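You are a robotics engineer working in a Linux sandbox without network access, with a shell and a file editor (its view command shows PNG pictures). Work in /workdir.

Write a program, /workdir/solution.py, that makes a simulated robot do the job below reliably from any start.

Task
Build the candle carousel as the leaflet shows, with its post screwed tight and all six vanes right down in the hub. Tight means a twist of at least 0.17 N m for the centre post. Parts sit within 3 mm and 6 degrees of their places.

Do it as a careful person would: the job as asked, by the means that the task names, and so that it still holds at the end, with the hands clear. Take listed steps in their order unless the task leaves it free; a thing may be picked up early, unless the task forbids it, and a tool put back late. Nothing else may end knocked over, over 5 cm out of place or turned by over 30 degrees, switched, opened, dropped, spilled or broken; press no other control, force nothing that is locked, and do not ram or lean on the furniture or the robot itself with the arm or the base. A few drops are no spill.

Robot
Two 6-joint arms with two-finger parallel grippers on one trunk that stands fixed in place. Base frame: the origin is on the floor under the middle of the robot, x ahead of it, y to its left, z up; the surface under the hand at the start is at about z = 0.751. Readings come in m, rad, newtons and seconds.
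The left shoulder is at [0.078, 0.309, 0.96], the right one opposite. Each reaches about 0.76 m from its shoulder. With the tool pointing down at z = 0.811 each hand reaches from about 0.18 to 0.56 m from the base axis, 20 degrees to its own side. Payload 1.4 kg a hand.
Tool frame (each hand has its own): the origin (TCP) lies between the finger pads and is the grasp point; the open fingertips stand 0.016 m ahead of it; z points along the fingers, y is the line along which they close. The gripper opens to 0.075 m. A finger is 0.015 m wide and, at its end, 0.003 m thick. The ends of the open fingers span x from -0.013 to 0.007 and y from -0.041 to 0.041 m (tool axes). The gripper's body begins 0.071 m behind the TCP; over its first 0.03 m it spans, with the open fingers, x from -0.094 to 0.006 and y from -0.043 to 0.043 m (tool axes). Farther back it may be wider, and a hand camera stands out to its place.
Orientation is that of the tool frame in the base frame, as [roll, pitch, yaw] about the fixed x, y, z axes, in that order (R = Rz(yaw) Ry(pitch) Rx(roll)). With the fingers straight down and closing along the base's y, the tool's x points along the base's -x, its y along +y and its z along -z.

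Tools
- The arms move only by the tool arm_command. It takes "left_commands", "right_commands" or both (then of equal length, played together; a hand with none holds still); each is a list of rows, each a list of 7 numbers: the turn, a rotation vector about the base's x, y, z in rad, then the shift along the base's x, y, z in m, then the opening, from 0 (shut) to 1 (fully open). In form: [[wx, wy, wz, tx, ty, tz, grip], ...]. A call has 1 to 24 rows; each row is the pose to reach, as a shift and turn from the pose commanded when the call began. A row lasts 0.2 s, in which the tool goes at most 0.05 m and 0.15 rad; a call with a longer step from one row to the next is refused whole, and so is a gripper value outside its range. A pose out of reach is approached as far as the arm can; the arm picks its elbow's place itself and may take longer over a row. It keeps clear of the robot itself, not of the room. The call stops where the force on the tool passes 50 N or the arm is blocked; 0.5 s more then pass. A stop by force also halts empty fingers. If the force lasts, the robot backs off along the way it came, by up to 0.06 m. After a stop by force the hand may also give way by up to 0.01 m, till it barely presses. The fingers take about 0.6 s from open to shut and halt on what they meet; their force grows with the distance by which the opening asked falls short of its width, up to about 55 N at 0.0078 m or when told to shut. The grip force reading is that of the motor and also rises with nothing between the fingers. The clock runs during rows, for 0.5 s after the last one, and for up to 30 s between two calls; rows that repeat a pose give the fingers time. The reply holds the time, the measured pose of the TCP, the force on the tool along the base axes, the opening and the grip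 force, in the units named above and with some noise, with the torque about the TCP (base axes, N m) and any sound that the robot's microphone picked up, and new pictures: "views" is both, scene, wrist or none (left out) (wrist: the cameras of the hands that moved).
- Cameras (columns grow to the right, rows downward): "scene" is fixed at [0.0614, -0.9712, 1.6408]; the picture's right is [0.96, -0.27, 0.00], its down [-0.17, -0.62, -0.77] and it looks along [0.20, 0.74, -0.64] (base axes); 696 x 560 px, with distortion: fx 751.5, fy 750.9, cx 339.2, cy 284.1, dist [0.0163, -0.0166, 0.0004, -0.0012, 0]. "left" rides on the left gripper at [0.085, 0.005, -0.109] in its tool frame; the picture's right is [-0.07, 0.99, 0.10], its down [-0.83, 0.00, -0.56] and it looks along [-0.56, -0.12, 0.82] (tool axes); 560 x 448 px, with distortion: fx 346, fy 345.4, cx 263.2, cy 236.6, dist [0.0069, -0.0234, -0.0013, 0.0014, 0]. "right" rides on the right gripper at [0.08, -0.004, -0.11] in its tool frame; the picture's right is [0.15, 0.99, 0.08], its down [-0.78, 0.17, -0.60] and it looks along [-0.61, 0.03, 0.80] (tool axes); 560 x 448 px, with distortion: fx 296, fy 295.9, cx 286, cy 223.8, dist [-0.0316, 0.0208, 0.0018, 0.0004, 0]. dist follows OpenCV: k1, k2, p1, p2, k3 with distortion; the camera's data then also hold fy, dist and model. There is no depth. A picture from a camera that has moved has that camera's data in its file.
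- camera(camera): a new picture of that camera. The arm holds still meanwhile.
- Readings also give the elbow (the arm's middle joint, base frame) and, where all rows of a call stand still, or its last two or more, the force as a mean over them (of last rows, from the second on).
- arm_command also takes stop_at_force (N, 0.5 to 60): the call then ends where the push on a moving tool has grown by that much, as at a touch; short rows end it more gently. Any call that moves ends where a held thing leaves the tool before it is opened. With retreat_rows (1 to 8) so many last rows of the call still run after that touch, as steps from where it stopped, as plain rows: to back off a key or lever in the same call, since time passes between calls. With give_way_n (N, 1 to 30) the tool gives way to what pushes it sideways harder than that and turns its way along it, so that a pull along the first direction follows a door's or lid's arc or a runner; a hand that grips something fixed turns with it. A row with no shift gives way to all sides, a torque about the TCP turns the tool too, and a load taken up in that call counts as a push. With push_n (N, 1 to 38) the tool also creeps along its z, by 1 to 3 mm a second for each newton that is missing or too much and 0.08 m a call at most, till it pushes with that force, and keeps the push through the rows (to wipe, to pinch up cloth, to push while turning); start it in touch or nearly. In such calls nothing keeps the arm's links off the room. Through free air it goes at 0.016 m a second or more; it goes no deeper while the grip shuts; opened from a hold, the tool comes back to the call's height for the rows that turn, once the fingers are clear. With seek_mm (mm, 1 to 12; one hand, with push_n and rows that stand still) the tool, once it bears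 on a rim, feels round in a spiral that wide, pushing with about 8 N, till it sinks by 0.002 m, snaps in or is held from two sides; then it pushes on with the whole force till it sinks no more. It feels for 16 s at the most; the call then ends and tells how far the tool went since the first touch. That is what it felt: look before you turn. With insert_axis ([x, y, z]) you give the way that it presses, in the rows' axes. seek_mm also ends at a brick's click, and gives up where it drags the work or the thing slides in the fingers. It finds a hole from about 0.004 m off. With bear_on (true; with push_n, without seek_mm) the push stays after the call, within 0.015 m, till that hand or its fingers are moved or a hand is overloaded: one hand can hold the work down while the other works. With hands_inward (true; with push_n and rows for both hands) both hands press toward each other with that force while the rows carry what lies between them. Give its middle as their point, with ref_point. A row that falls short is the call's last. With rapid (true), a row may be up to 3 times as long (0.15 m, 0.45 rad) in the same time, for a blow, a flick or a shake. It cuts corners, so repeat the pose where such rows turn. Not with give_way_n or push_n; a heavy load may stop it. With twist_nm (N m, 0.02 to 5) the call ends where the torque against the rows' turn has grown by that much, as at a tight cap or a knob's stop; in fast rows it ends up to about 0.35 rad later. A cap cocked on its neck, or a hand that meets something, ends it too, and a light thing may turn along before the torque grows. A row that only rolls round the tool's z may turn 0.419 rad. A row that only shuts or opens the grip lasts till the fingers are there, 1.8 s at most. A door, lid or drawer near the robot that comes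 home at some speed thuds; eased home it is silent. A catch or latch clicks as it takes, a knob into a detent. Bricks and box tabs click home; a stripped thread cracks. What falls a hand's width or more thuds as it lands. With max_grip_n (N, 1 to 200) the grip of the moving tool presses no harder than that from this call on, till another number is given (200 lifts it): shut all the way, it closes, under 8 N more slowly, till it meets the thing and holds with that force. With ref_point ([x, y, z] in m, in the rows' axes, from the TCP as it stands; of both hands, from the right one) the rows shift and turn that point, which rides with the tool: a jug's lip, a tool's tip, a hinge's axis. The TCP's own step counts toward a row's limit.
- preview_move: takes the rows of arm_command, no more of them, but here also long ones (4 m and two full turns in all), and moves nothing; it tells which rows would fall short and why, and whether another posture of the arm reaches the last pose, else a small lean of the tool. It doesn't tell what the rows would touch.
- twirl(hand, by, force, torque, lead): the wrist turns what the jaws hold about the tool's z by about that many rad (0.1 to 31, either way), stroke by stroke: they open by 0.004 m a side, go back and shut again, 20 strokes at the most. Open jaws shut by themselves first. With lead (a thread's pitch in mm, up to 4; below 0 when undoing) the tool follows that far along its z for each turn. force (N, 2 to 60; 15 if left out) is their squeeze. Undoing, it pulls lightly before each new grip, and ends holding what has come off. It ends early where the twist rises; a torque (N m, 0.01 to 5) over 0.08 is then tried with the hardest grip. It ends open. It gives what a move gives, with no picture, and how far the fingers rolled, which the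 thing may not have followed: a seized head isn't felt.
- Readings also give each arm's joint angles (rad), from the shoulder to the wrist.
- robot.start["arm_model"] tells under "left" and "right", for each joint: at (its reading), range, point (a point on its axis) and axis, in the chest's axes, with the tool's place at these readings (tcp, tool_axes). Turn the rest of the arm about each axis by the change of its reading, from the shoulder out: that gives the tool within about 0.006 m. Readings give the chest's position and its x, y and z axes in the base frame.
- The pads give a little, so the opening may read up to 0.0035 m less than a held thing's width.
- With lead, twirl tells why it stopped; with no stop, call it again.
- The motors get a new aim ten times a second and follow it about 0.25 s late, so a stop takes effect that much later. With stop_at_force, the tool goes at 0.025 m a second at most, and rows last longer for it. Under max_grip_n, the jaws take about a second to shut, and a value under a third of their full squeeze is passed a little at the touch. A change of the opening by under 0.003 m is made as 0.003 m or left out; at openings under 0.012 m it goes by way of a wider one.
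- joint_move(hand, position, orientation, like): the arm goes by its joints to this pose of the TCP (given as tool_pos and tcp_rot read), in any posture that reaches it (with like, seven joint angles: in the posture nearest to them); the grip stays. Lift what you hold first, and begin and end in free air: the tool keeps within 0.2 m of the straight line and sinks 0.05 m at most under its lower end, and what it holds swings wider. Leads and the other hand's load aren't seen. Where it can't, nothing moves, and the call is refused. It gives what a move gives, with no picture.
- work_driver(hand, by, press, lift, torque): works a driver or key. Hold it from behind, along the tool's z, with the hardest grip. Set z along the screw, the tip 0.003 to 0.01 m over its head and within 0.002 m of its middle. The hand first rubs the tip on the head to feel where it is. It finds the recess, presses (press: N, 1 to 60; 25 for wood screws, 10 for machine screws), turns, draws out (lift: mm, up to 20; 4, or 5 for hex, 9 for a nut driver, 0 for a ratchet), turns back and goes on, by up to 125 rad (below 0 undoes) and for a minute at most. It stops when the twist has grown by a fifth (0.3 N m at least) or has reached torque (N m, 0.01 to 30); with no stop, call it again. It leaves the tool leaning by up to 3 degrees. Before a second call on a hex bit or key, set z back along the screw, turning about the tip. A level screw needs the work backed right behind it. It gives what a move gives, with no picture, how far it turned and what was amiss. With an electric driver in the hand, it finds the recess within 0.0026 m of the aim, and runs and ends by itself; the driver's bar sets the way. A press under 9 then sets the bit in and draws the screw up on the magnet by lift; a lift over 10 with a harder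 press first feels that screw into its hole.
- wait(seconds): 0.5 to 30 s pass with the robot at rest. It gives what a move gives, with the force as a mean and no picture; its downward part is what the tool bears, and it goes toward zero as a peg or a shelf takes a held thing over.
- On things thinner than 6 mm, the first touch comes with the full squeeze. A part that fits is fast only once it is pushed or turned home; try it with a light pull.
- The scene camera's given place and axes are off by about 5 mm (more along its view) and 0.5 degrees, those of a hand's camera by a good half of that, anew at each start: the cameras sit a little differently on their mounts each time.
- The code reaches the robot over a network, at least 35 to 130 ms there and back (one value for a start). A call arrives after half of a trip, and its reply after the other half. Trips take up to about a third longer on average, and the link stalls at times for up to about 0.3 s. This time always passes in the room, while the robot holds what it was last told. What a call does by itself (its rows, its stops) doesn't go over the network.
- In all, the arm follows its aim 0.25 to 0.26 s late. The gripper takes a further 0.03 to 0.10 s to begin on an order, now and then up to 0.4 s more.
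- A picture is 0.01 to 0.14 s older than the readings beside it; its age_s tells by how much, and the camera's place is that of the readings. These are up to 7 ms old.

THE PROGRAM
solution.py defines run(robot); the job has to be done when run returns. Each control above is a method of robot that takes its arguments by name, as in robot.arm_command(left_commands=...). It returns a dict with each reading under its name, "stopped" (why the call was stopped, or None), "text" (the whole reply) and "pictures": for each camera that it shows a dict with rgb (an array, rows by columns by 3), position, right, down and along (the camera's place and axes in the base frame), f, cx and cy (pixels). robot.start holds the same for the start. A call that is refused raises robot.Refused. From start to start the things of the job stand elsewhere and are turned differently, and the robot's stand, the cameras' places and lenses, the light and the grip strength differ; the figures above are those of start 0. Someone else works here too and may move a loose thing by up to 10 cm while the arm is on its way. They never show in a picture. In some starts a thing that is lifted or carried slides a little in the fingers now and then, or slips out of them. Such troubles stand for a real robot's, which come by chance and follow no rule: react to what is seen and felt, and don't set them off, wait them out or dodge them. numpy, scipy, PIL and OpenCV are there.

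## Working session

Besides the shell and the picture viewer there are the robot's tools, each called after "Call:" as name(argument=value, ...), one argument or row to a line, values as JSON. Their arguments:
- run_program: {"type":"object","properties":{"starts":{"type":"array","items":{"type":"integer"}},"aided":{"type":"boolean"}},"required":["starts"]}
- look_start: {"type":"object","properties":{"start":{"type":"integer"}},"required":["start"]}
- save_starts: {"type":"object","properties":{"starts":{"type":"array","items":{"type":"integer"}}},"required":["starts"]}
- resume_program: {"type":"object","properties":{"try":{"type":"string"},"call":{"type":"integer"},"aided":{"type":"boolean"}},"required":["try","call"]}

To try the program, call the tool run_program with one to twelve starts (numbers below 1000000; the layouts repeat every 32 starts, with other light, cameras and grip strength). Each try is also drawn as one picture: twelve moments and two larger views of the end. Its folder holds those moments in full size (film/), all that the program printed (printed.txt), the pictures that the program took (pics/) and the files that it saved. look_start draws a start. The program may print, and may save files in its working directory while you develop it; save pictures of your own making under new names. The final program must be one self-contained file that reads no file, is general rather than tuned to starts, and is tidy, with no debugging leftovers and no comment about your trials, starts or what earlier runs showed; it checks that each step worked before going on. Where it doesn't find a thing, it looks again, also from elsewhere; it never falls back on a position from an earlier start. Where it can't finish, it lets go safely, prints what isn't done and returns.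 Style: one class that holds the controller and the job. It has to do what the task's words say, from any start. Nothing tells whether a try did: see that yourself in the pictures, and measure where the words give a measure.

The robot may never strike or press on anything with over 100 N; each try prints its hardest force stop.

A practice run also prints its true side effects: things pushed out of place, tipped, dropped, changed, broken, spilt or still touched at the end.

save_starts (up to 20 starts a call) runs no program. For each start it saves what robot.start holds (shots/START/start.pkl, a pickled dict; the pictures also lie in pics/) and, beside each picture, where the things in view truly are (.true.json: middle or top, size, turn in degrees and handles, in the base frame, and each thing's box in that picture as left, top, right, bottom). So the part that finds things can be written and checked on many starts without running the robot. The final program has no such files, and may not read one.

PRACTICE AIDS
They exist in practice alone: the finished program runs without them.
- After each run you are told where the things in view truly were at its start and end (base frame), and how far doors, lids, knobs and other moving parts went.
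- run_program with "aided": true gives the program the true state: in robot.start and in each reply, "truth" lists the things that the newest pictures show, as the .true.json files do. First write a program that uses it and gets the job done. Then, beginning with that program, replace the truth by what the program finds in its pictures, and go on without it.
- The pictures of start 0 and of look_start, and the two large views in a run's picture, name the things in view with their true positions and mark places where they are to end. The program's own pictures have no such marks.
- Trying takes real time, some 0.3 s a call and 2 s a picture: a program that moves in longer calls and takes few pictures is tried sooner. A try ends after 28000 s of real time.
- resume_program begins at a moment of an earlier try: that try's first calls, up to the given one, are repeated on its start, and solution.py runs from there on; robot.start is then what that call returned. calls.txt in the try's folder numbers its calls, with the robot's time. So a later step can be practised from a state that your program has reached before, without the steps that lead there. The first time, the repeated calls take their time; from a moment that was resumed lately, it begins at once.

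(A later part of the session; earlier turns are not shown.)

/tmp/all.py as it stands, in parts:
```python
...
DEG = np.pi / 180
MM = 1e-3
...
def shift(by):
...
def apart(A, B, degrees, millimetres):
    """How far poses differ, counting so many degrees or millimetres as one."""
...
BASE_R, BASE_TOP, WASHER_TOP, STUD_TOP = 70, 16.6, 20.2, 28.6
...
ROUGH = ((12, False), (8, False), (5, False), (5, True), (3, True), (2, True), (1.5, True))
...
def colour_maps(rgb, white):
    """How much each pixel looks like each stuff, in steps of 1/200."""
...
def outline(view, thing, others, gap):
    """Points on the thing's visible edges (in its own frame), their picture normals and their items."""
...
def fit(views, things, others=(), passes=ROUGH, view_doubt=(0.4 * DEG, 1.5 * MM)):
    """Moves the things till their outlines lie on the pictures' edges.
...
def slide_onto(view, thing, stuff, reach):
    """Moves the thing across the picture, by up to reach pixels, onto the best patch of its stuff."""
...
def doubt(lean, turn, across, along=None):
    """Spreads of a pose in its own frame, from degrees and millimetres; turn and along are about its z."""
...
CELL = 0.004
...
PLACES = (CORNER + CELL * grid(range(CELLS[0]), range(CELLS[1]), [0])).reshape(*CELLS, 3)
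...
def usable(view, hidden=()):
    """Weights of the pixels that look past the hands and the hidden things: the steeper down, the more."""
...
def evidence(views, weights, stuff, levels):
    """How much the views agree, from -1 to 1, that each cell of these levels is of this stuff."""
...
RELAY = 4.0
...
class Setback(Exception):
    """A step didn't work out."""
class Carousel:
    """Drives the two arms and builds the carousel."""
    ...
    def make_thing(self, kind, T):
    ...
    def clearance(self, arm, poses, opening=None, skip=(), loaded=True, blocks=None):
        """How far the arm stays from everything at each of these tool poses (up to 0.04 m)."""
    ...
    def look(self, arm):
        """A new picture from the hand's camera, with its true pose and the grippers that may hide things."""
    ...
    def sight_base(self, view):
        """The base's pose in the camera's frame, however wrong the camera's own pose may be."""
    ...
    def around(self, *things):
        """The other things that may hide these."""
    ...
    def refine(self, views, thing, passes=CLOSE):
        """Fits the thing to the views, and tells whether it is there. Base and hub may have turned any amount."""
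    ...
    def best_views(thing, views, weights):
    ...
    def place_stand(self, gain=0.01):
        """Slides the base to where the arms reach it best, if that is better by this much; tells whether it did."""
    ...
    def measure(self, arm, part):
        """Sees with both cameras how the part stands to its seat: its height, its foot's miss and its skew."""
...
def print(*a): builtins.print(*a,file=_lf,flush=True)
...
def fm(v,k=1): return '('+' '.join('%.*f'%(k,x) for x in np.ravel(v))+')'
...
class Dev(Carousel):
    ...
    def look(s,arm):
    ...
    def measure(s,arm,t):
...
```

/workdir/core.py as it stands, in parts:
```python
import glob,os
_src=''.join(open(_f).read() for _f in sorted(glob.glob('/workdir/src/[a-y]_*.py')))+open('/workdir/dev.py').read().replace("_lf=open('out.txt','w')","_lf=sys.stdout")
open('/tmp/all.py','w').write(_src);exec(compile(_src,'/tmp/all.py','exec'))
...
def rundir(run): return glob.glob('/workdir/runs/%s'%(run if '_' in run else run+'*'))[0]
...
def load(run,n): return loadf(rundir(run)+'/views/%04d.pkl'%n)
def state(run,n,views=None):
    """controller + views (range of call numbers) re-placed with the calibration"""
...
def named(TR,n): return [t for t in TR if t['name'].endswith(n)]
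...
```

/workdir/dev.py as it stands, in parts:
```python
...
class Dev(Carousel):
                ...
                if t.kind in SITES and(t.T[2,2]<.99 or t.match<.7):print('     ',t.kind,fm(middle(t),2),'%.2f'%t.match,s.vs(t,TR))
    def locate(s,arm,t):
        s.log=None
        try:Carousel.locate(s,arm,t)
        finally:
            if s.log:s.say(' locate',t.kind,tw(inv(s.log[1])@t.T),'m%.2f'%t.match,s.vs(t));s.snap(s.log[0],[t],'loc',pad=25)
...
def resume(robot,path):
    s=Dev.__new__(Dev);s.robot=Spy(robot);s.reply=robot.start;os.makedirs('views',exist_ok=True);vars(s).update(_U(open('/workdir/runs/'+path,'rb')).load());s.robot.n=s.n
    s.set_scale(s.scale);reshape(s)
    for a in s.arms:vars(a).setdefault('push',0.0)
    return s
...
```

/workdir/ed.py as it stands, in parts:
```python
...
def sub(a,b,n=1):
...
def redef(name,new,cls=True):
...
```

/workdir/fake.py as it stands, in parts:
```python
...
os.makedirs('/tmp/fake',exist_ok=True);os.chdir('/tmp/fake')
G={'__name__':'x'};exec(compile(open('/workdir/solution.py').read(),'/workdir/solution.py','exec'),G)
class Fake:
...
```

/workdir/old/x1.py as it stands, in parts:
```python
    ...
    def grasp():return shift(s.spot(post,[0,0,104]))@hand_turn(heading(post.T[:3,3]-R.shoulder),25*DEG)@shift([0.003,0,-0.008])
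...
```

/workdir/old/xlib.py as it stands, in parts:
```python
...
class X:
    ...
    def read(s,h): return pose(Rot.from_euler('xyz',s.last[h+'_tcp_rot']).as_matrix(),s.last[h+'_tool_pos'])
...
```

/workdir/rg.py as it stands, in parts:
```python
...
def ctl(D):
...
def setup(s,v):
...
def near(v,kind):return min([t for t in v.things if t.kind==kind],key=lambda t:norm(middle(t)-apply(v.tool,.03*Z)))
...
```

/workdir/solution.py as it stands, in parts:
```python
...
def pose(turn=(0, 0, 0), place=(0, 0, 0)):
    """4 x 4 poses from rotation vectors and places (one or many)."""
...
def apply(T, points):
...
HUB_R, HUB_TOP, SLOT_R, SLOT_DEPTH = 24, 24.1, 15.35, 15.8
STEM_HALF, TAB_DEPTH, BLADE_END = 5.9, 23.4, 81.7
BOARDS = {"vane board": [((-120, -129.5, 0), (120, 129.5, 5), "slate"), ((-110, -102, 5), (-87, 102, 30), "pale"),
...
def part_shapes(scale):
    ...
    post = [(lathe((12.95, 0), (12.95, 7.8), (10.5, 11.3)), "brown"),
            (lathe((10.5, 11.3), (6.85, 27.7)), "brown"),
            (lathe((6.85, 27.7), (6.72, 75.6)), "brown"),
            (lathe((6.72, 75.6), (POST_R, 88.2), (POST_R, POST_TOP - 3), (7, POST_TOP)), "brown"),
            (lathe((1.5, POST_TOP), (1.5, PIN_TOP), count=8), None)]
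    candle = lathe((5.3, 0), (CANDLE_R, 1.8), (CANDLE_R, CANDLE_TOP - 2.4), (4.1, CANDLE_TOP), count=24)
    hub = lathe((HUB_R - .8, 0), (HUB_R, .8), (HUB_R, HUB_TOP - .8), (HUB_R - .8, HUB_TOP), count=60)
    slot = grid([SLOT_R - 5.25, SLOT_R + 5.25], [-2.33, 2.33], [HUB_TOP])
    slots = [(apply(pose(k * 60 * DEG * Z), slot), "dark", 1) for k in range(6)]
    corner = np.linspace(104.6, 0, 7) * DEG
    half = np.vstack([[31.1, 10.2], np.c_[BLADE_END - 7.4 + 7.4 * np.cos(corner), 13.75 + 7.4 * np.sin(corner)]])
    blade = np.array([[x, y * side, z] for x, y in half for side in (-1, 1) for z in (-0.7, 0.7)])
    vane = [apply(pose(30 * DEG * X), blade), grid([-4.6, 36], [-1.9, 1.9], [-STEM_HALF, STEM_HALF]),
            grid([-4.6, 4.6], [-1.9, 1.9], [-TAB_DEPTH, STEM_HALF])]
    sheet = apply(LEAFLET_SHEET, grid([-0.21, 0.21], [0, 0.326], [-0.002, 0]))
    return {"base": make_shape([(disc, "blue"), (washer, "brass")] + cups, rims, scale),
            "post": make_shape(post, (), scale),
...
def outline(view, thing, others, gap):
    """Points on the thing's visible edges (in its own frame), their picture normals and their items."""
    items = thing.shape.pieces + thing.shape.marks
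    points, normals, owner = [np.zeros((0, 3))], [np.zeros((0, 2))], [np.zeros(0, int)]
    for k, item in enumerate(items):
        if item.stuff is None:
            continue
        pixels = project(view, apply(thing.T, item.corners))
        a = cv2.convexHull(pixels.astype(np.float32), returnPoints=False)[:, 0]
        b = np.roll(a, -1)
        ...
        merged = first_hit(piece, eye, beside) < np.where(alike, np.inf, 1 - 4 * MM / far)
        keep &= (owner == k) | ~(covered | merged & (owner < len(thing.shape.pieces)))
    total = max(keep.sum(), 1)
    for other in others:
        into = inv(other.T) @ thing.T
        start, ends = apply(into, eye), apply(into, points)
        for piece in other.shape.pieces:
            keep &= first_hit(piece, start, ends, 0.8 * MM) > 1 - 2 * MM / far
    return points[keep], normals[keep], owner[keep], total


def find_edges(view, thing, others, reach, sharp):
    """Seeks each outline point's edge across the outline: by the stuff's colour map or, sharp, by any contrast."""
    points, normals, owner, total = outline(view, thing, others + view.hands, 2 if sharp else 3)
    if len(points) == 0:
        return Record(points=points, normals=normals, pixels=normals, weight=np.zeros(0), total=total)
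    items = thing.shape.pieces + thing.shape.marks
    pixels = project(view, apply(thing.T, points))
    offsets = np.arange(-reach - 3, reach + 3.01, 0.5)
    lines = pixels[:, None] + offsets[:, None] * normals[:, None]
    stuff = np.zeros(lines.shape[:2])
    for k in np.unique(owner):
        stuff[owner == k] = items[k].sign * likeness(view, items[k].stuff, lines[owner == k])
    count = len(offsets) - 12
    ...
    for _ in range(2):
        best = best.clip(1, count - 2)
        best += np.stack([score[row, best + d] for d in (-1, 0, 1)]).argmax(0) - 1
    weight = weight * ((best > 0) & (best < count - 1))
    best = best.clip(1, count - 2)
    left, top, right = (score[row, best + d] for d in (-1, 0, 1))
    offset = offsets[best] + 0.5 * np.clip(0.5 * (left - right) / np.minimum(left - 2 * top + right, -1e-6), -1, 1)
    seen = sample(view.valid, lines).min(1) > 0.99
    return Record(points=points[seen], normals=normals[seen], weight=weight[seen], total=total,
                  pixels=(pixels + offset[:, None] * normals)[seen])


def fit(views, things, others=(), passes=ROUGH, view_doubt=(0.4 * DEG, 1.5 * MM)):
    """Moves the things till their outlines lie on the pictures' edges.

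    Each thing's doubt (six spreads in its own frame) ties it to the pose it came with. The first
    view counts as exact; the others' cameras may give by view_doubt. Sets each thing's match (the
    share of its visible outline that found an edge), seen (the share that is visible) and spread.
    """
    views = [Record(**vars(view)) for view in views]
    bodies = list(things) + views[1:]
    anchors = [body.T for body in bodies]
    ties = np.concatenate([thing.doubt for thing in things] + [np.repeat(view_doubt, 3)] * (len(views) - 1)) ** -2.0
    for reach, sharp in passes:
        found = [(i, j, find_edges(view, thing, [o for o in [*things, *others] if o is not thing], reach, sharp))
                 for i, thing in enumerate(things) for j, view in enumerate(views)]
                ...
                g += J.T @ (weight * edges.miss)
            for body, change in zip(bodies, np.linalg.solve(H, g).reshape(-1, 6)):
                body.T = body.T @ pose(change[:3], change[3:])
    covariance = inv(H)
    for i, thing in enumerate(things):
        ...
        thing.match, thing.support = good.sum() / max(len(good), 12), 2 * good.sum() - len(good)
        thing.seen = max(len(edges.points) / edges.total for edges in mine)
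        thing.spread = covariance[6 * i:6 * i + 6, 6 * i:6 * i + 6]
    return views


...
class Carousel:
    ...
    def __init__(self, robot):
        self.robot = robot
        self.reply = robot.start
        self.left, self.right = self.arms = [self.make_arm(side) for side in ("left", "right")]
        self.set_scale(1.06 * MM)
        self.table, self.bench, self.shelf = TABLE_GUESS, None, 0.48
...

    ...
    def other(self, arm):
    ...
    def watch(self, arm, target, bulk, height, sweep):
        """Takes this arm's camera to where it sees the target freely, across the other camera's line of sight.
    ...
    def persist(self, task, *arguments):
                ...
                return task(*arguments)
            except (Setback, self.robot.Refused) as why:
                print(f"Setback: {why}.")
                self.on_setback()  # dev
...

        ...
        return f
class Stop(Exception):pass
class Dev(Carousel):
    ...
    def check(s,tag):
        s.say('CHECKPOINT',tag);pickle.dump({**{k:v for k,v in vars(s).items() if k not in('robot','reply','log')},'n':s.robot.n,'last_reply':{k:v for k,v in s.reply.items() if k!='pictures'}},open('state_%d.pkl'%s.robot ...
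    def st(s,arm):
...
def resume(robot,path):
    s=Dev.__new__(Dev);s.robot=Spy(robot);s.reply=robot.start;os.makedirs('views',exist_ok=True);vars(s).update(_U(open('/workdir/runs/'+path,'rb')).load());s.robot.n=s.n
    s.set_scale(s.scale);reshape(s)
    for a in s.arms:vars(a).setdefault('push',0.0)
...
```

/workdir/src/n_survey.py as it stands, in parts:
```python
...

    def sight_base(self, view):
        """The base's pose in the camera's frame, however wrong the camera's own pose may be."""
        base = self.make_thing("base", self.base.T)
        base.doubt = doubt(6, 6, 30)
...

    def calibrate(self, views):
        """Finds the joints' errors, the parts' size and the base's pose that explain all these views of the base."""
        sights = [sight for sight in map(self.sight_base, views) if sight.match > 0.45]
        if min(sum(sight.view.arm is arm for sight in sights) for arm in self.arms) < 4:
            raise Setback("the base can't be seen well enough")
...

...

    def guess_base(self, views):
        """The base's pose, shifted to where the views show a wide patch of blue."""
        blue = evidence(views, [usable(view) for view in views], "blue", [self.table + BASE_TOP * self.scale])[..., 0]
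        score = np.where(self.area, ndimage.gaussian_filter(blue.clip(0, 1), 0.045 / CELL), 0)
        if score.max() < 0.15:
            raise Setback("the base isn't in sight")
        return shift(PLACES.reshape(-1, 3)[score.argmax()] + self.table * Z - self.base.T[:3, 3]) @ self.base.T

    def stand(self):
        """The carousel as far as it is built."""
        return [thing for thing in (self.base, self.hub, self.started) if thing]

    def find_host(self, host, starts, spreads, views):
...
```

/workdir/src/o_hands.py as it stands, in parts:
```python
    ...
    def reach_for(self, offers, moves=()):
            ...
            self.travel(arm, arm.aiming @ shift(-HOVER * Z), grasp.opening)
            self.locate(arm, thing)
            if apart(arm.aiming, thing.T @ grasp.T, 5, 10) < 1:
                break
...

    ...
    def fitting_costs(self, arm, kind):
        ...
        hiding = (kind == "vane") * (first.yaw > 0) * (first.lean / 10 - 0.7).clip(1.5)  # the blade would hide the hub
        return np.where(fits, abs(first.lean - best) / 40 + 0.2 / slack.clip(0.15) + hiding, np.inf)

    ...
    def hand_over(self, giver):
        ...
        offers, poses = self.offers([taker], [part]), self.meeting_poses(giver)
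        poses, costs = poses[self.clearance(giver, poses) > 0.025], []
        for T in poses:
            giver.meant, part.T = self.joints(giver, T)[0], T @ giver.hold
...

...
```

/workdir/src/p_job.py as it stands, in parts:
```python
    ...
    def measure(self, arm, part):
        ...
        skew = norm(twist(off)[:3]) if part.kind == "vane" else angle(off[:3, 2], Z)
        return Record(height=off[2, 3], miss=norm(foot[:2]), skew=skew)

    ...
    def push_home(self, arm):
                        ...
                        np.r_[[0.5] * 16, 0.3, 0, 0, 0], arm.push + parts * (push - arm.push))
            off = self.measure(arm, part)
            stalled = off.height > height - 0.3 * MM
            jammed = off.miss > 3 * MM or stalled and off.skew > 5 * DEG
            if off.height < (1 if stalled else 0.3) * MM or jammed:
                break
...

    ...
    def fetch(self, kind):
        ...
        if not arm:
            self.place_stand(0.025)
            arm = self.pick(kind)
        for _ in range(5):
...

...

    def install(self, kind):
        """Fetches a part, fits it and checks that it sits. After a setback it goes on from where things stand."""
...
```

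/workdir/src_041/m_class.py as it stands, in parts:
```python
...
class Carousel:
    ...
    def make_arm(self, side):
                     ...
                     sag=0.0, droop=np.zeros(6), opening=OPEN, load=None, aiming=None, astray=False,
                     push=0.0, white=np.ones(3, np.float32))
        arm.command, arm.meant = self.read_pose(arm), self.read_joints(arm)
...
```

View /workdir/v/a.png

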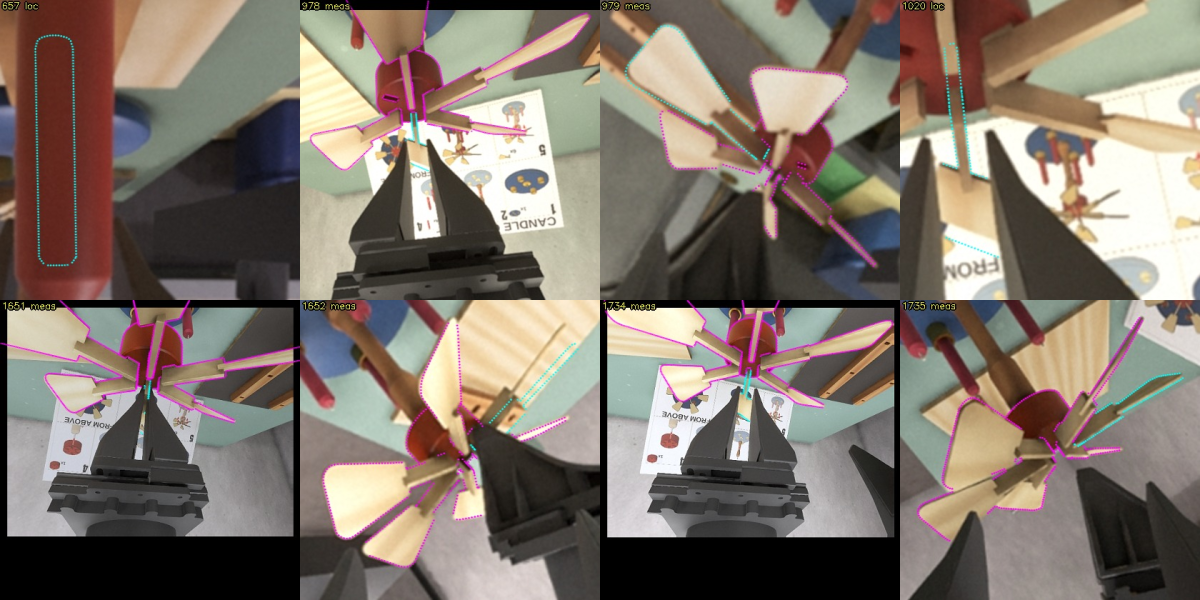

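```bash
cd /workdir && export OMP_NUM_THREADS=1 && cp -r src src_042 && cat > /tmp/e.py <<'E'
import sys;sys.path.insert(0,'/workdir')
from ed import *
# base guess
redef('guess_base','''
    def guess_base(self, views):
        """The base's pose, shifted to that wide patch of blue in the views which looks most like it."""
        weights, tries = [usable(view) for view in views], []
        blue = evidence(views, weights, "blue", [self.table + BASE_TOP * self.scale])[..., 0]
        score = np.where(self.area, ndimage.gaussian_filter(blue.clip(0, 1), 0.045 / CELL), 0)
        for place in PLACES[(score == ndimage.maximum_filter(score, 25)) & (score > 0.3 * score.max())]:
            base = self.make_thing("base", shift(place + self.table * Z - self.base.T[:3, 3]) @ self.base.T)
            sights = [self.sight_base(view, base.T) for view in self.best_views(base, views, weights)]
            tries.append((max(sight.match for sight in sights), base.T))
        return max(tries, key=lambda t: t[0], default=(0, self.base.T))[1]
''')
sub('''    def sight_base(self, view):
        """The base's pose in the camera's frame, however wrong the camera's own pose may be."""
        base = self.make_thing("base", self.base.T)''','''    def sight_base(self, view, guess):
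        """The base's pose in the camera's frame, however wrong the camera's own pose may be."""
        base = self.make_thing("base", guess)''')
sub('''        sights = [sight for sight in map(self.sight_base, views) if sight.match > 0.45]
''','''        sights = [self.sight_base(view, self.base.T) for view in views]
        sights = [sight for sight in sights if sight.match > 0.45]
''')
# hidden at the last look
redef('locate','''
    def locate(self, arm, thing, known=False):
        """Sees exactly where the thing is, as this arm reckons. One that is known from a moment ago may be hidden now."""
        view, start, tries = self.look(arm), thing.T, []
        shown, _, _, total = outline(view, thing, self.around(thing) + view.hands, 3)
        thing.doubt = doubt(0.7, 6, 8, 4) if thing is self.base else doubt(4, 6, 8, 5)
        for reach in (0, 30):
            thing.T = start
            slide_onto(view, thing, thing.shape.pieces[0].stuff, reach)
            if self.refine([view], thing, ROUGH):
                tries.append(dict(vars(thing)))
        vars(thing).update(max(tries, key=lambda t: t["support"], default={"T": start}))
        self.log = view, start  # dev
        if not tries and not (known and len(shown) < 0.3 * total):
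            raise Setback(f"the {thing.kind} isn't where it was seen")
''')
sub('''0.004)
        self.locate(arm, thing)''','''0.004)
        self.locate(arm, thing, known=True)''')
sub('''    def locate(s,arm,t):
        s.log=None
        try:Carousel.locate(s,arm,t)''','''    def locate(s,arm,t,**k):
        s.log=None
        try:Carousel.locate(s,arm,t,**k)''')
# second look at a seat
sub('''        off = self.measure(arm, part)
        if off.height > 1.5 * MM or off.miss > 2 * MM or off.skew > 8 * DEG:
            raise Setback(f"the {kind} doesn't sit right down")
''','''        if not self.sits(arm, part):
            raise Setback(f"the {kind} doesn't sit right down")
''')
sub('''    def install(self, kind):''','''    def sits(self, arm, part):
        """Whether the part is seen right down in its seat. A second look overrules the first only by a better fit."""
        host, best = self.host(part.kind), 0.0
        for _ in range(2):
            off = self.measure(arm, part)
            if off.height < 1.5 * MM and off.miss < 3 * MM and off.skew < 6 * DEG:
                return off.match > best
            part.T, best = host.T @ part.seat, off.match
        return False

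    def install(self, kind):''')
sub("miss=norm(foot[:2]), skew=skew)","miss=norm(foot[:2]), skew=skew, match=seen.match * seen_host.match)")
# hand-overs
sub('''        return np.where(fits, abs(first.lean - best) / 40 + 0.2 / slack.clip(0.15) + hiding, np.inf)''','''        costs = abs(first.lean - best) / 40 + 0.2 / slack.clip(0.15) + hiding
        return np.where(fits & (costs < RELAY), costs, np.inf)''')
sub('''        poses, costs = poses[self.clearance(giver, poses) > 0.025], []
''','''        giver.passed.append(giver.grasp.held)
        for _, _, grasps in offers:
            grasps.risks = sum(2 * np.exp(-apart(T, grasps.T, 35, 30) ** 2) for T in taker.passed)
        poses, costs = poses[self.clearance(giver, poses) > 0.025], []
''')
sub("push=0.0, white=np.ones(3, np.float32))","push=0.0, passed=[], white=np.ones(3, np.float32))")
sub('''            self.place_stand(0.025)
''','''            self.left.passed, self.right.passed = [], []  # grasps from which the part had to be passed on
            self.place_stand(0.025)
''')
sub("for a in s.arms:vars(a).setdefault('push',0.0)","for a in s.arms:vars(a).setdefault('passed',[])")
E
python3 /tmp/e.py; cat > /tmp/a.py <<'E'
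import sys;sys.path.insert(0,'/workdir')
from rg import *
import multiprocessing as mp
def one(D):
    L=open(D+'/out.txt').read();o=[]
    s,V,TR=state(D.split('/')[-1],0,(0,60));s.things=[]
    for side in ('right','left'):
        W=[v for v in V if v.side==side][:8]
        for v in W:v.maps=colour_maps(v.rgb,[u for u in V if u.side==side][-1].white)
        n=[0];sb=s.sight_base
        def f(v,T):r=sb(v,T);n.append(r.match);return r
        s.sight_base=f;T=s.guess_base(W);del s.sight_base;o.append('%.0f %s'%(1e3*norm((T[:3,3]-named(TR,'carousel base')[0]['centre'])[:2]),fm(n[1:],2)))
    return D[14:]+' '+' | '.join(o)
with mp.Pool(2) as p:print('\n'.join(p.map(one,sorted(glob.glob('/workdir/runs/04[12]*')+glob.glob('/workdir/runs/03[78]*')),1)))
D=rundir('042_start3');s=ctl(D);v=load('042_start3',657);setup(s,v);s.look=lambda a:v;t=near(v,'candle');s.locate(s.left,t,known=True);print('ok',t.match)
E
python3 /tmp/a.py
```

```text
037_start16 15 (0.83 0.83) | 59 (0.94 0.88 0.92)
037_start17 27 (0.91 0.79 0.71) | 15 (0.86 0.72 0.73)
037_start18 13 (0.85 0.82) | 12 (0.79 0.93 0.82)
037_start20 21 (0.75 0.78 0.85) | 8 (0.86 0.86 0.91)
037_start21 22 (0.91 0.97 0.74) | 17 (0.87 0.82 0.81)
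037_start22 22 (0.73 0.81) | 14 (0.83 0.89 0.53)
037_start25 16 (0.61 0.58 0.71) | 48 (0.91 0.20 0.79)
038_start24 9 (0.77 0.65 0.74) | 9 (0.81 0.71 0.74 0.53 0.38)
038_start25 16 (0.62 0.63 0.73) | 50 (0.91 0.21 0.79)
038_start26 11 (0.81 0.59) | 20 (0.90 0.91 0.91)
038_start27 13 (0.82 0.90) | 13 (0.88 0.89 0.87)
038_start28 12 (0.77 0.73 0.73) | 28 (0.73 0.74 0.74 0.64)
038_start29 68 (0.93 0.26 0.26) | 16 (0.93 0.76 0.68)
038_start30 33 (0.84 0.88) | 10 (0.95 0.88 0.96)
041_start1 27 (0.65 0.62 0.53) | 26 (0.76 0.81 0.82)
041_start2 18 (0.60 0.64) | 35 (0.89 0.90 0.97)
041_start23 4 (0.84 0.89 0.93) | 36 (0.83 0.86)
041_start31 24 (0.89 0.76 0.72) | 12 (0.77 0.90 0.77 0.18)
041_start62 38 (0.81 0.85) | 17 (0.93 0.91 0.94)
041_start7 9 (0.78 0.92 0.80) | 16 (0.81 0.74 0.75 0.57)
041_start8 33 (0.64 0.53) | 26 (0.94 0.93 0.89)
042_start10 34 (0.89 0.73 0.75) | 2 (0.91 0.78 0.77)
042_start12 26 (0.84 0.96 0.76) | 13 (0.88 0.77 0.78)
042_start14 9 (0.64 0.62 0.70) | 9 (0.73)
042_start19 16 (0.95 0.90 0.90) | 20 (0.76 0.65)
042_start23 4 (0.84 0.89 0.94) | 36 (0.83 0.86)
042_start3 15 (0.76 0.73 0.75) | 23 (0.77 0.81 0.76 0.30)
042_start8 36 (0.63 0.63) | 26 (0.93 0.93 0.89)
ok 0.36363636363636365
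```

```bash
cd /workdir && export OMP_NUM_THREADS=1 && cat > fin.py <<'E'
import glob,re,ast,collections
S=''.join(open(f).read() for f in sorted(glob.glob('/workdir/src/[a-y]_*.py')))
S='\n'.join(l for l in S.split('\n') if not l.endswith('# dev'))
S=re.sub(r'\n+(# -{20,} )',r'\n\n\n\1',S);S=re.sub(r'\n+(    # -{20,} )',r'\n\n\1',S);S=re.sub(r'\n+(def run)',r'\n\n\n\1',S)
open('/workdir/solution.py','w').write(S);T=ast.parse(S)
for i,l in enumerate(S.split('\n'),1):
    if len(l)>120 or l!=l.rstrip() or re.search(r'\blog\b(?!\()|\bdev\b',l):print(i,len(l),l.strip())
W=collections.Counter(re.findall(r'\w+',re.sub(r'""".*?"""|#[^\n]*','',S,flags=re.S)))
for n in ast.walk(T):
    for name in [n.name] if isinstance(n,ast.FunctionDef) else [n.id] if isinstance(n,ast.Name) and isinstance(n.ctx,ast.Store) else [n.attr] if isinstance(n,ast.Attribute) and isinstance(n.ctx,ast.Store) else [n.arg] if isinstance(n,ast.keyword) and n.arg else []:
        if W[name]<2 and not isinstance(n,ast.keyword):print('once',name)
    if isinstance(n,ast.FunctionDef):
        st={m.id for m in ast.walk(n) if isinstance(m,ast.Name) and isinstance(m.ctx,ast.Store)}|{a.arg for a in n.args.args};ld={m.id for m in ast.walk(n) if isinstance(m,ast.Name) and isinstance(m.ctx,ast.Load)}
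        if st-ld-{'_','self'}:print('unused',n.name,st-ld-{'_','self'})
A={n.attr for n in ast.walk(T) if isinstance(n,ast.Attribute) and isinstance(n.ctx,ast.Load)}
print('attrs never read',{n.attr for n in ast.walk(T) if isinstance(n,ast.Attribute) and isinstance(n.ctx,ast.Store)}-A,{k.arg for n in ast.walk(T) if isinstance(n,ast.Call) and getattr(n.func,'id','')=='Record' for k in n.keywords}-A)
print(len(S.split('\n')),'lines',len(S),'chars')
E
python3 fin.py
```

```text
657 122 cells = np.argwhere(layers >= max(0.1, np.sort(layers, axis=None)[-8000:][0])) * [stride, stride, 1] + [0, 0, low]
752 127 "vane": Record(seats=pose(np.arange(6)[:, None] * 60 * DEG * Z) @ shift([SLOT_R, 0, HUB_TOP - SLOT_DEPTH + TAB_DEPTH]),
1444 122 """Sees exactly where the thing is, as this arm reckons. One that is known from a moment ago may be hidden now."""
1634 125 places = places[(apply(inv(self.bench), places)[:, 0] > 0.1) & (norm((places - arm.shoulder)[:, :2], axis=1) < 0.55)]
1794 125 self.watch(self.other(arm), mouth, apply(seat, part.shape.pieces[0].centre), 12 if part.kind == "hub" else 22, sweep)
once on_level
once run
once spot
attrs never read set() {None}
2052 lines 111430 chars
```

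```bash
cd /workdir && export OMP_NUM_THREADS=1 && grep -n "\.seen\b\|\.total" src/*.py | cut -c1-150; cat > /tmp/e.py <<'E'
import sys;sys.path.insert(0,'/workdir')
from ed import *
redef('on_level','',False);redef('spot','')
sub("class Stop(Exception):pass","Carousel.spot=lambda s,t,p:apply(t.T,np.asarray(p)*s.scale)\nclass Stop(Exception):pass")
sub('''        cells = np.argwhere(layers >= max(0.1, np.sort(layers, axis=None)[-8000:][0])) * [stride, stride, 1] + [0, 0, low]
''','''        least = max(0.1, np.sort(layers, axis=None)[-8000:][0])
        cells = np.argwhere(layers >= least) * [stride, stride, 1] + [0, 0, low]
''')
sub('''seats=pose(np.arange(6)[:, None] * 60 * DEG * Z) @ shift([SLOT_R, 0, HUB_TOP - SLOT_DEPTH + TAB_DEPTH]),''','''seats=SLOTS @ shift([SLOT_R, 0, HUB_TOP - SLOT_DEPTH + TAB_DEPTH]),''')
sub('''STEM_HALF, TAB_DEPTH, BLADE_END =''','''SLOTS = pose(np.arange(6)[:, None] * 60 * DEG * Z)
STEM_HALF, TAB_DEPTH, BLADE_END =''')
sub('''[(apply(pose(k * 60 * DEG * Z), slot), "dark", 1) for k in range(6)]''','''[(apply(turn, slot), "dark", 1) for turn in SLOTS]''')
sub("One that is known from a moment ago may be hidden now.","One known from a moment ago may be hidden now.")
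sub('''        places = places[(apply(inv(self.bench), places)[:, 0] > 0.1) & (norm((places - arm.shoulder)[:, :2], axis=1) < 0.55)]
''','''        deep, far = apply(inv(self.bench), places)[:, 0], norm((places - arm.shoulder)[:, :2], axis=1)
        places = places[(deep > 0.1) & (far < 0.55)]
''')
sub('''        self.watch(self.other(arm), mouth, apply(seat, part.shape.pieces[0].centre), 12 if part.kind == "hub" else 22, sweep)
''','''        bulk = apply(seat, part.shape.pieces[0].centre)
        self.watch(self.other(arm), mouth, bulk, 12 if part.kind == "hub" else 22, sweep)
''')
sub('''        thing.seen = max(len(edges.points) / edges.total for edges in mine)
''','')
sub("found an edge), seen (the share that is visible) and spread.","found an edge), support (found less missed points) and spread.")
sub("points, normals, owner, total = outline(view, thing, others + view.hands","points, normals, owner, _ = outline(view, thing, others + view.hands")
sub("weight=np.zeros(0), total=total)","weight=np.zeros(0))")
sub("weight=weight[seen], total=total,","weight=weight[seen],")
sub('''    """Points on the thing's visible edges (in its own frame), their picture normals and their items."""''','''    """Points on the thing's visible edges (in its own frame), their picture normals, their items and their share."""''')
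sub("owner[keep], total\n","owner[keep], keep.sum() / total\n")
sub("        shown, _, _, total = outline(view, thing, self.around(thing) + view.hands, 3)\n","        hidden = outline(view, thing, self.around(thing) + view.hands, 3)[3] < 0.3\n")
sub("(known and len(shown) < 0.3 * total)","(known and hidden)")
sub('''            except (Setback, self.robot.Refused) as why:
                print(f"Setback: {why}.")''','''            except self.faults as why:
                print(f"Setback: {why}.")''')
sub('''            except (Setback, self.robot.Refused) as why:
                print(f"The hands''','''            except self.faults as why:
                print(f"The hands''')
sub('''        self.reply = robot.start
        self.left''','''        self.reply = robot.start
        self.faults = Setback, robot.Refused, ValueError, cv2.error  # the last two: a picture that can't be fitted
        self.left''')
sub("if k not in('robot','reply','log')}","if k not in('robot','reply','log','faults')}")
sub("s.robot.n=s.n\n","s.robot.n=s.n;s.faults=Setback,robot.Refused,ValueError,cv2.error\n")
E
python3 /tmp/e.py; python3 fin.py; grep -n "^def \|^    def " -A1 solution.py | grep -v '^--' | awk '/def /{if(p)print p; p=$0; next} /"""/{p=""} {if(p)print p; p=""}' | sed 's/(.*//; s/^[0-9]*: *def //' | tr '\n' ' '
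```

```text
src/c_vision.py:216:        thing.seen = max(len(edges.points) / edges.total for edges in mine)
src/n_survey.py:46:        kept, start = [dict(vars(arm)) for arm in self.arms], sights[0].view.T @ sights[0].seen
src/n_survey.py:57:                miss = twist(inv(sight.view.T @ shift(x[4] * sight.seen[:3, 3]) @ sight.seen) @ self.base.T)
once run
attrs never read set() {None}
2046 lines 111101 chars
__init__ shift apply unit heading angle wrap ring lathe step camera_pose project rays sample column placed middle gap __init__ make_arm set_scale make_thing other read_pose width read_joints tool obstacles park place_view best_views loose holds stand_handles host seats free_seats build run 
```

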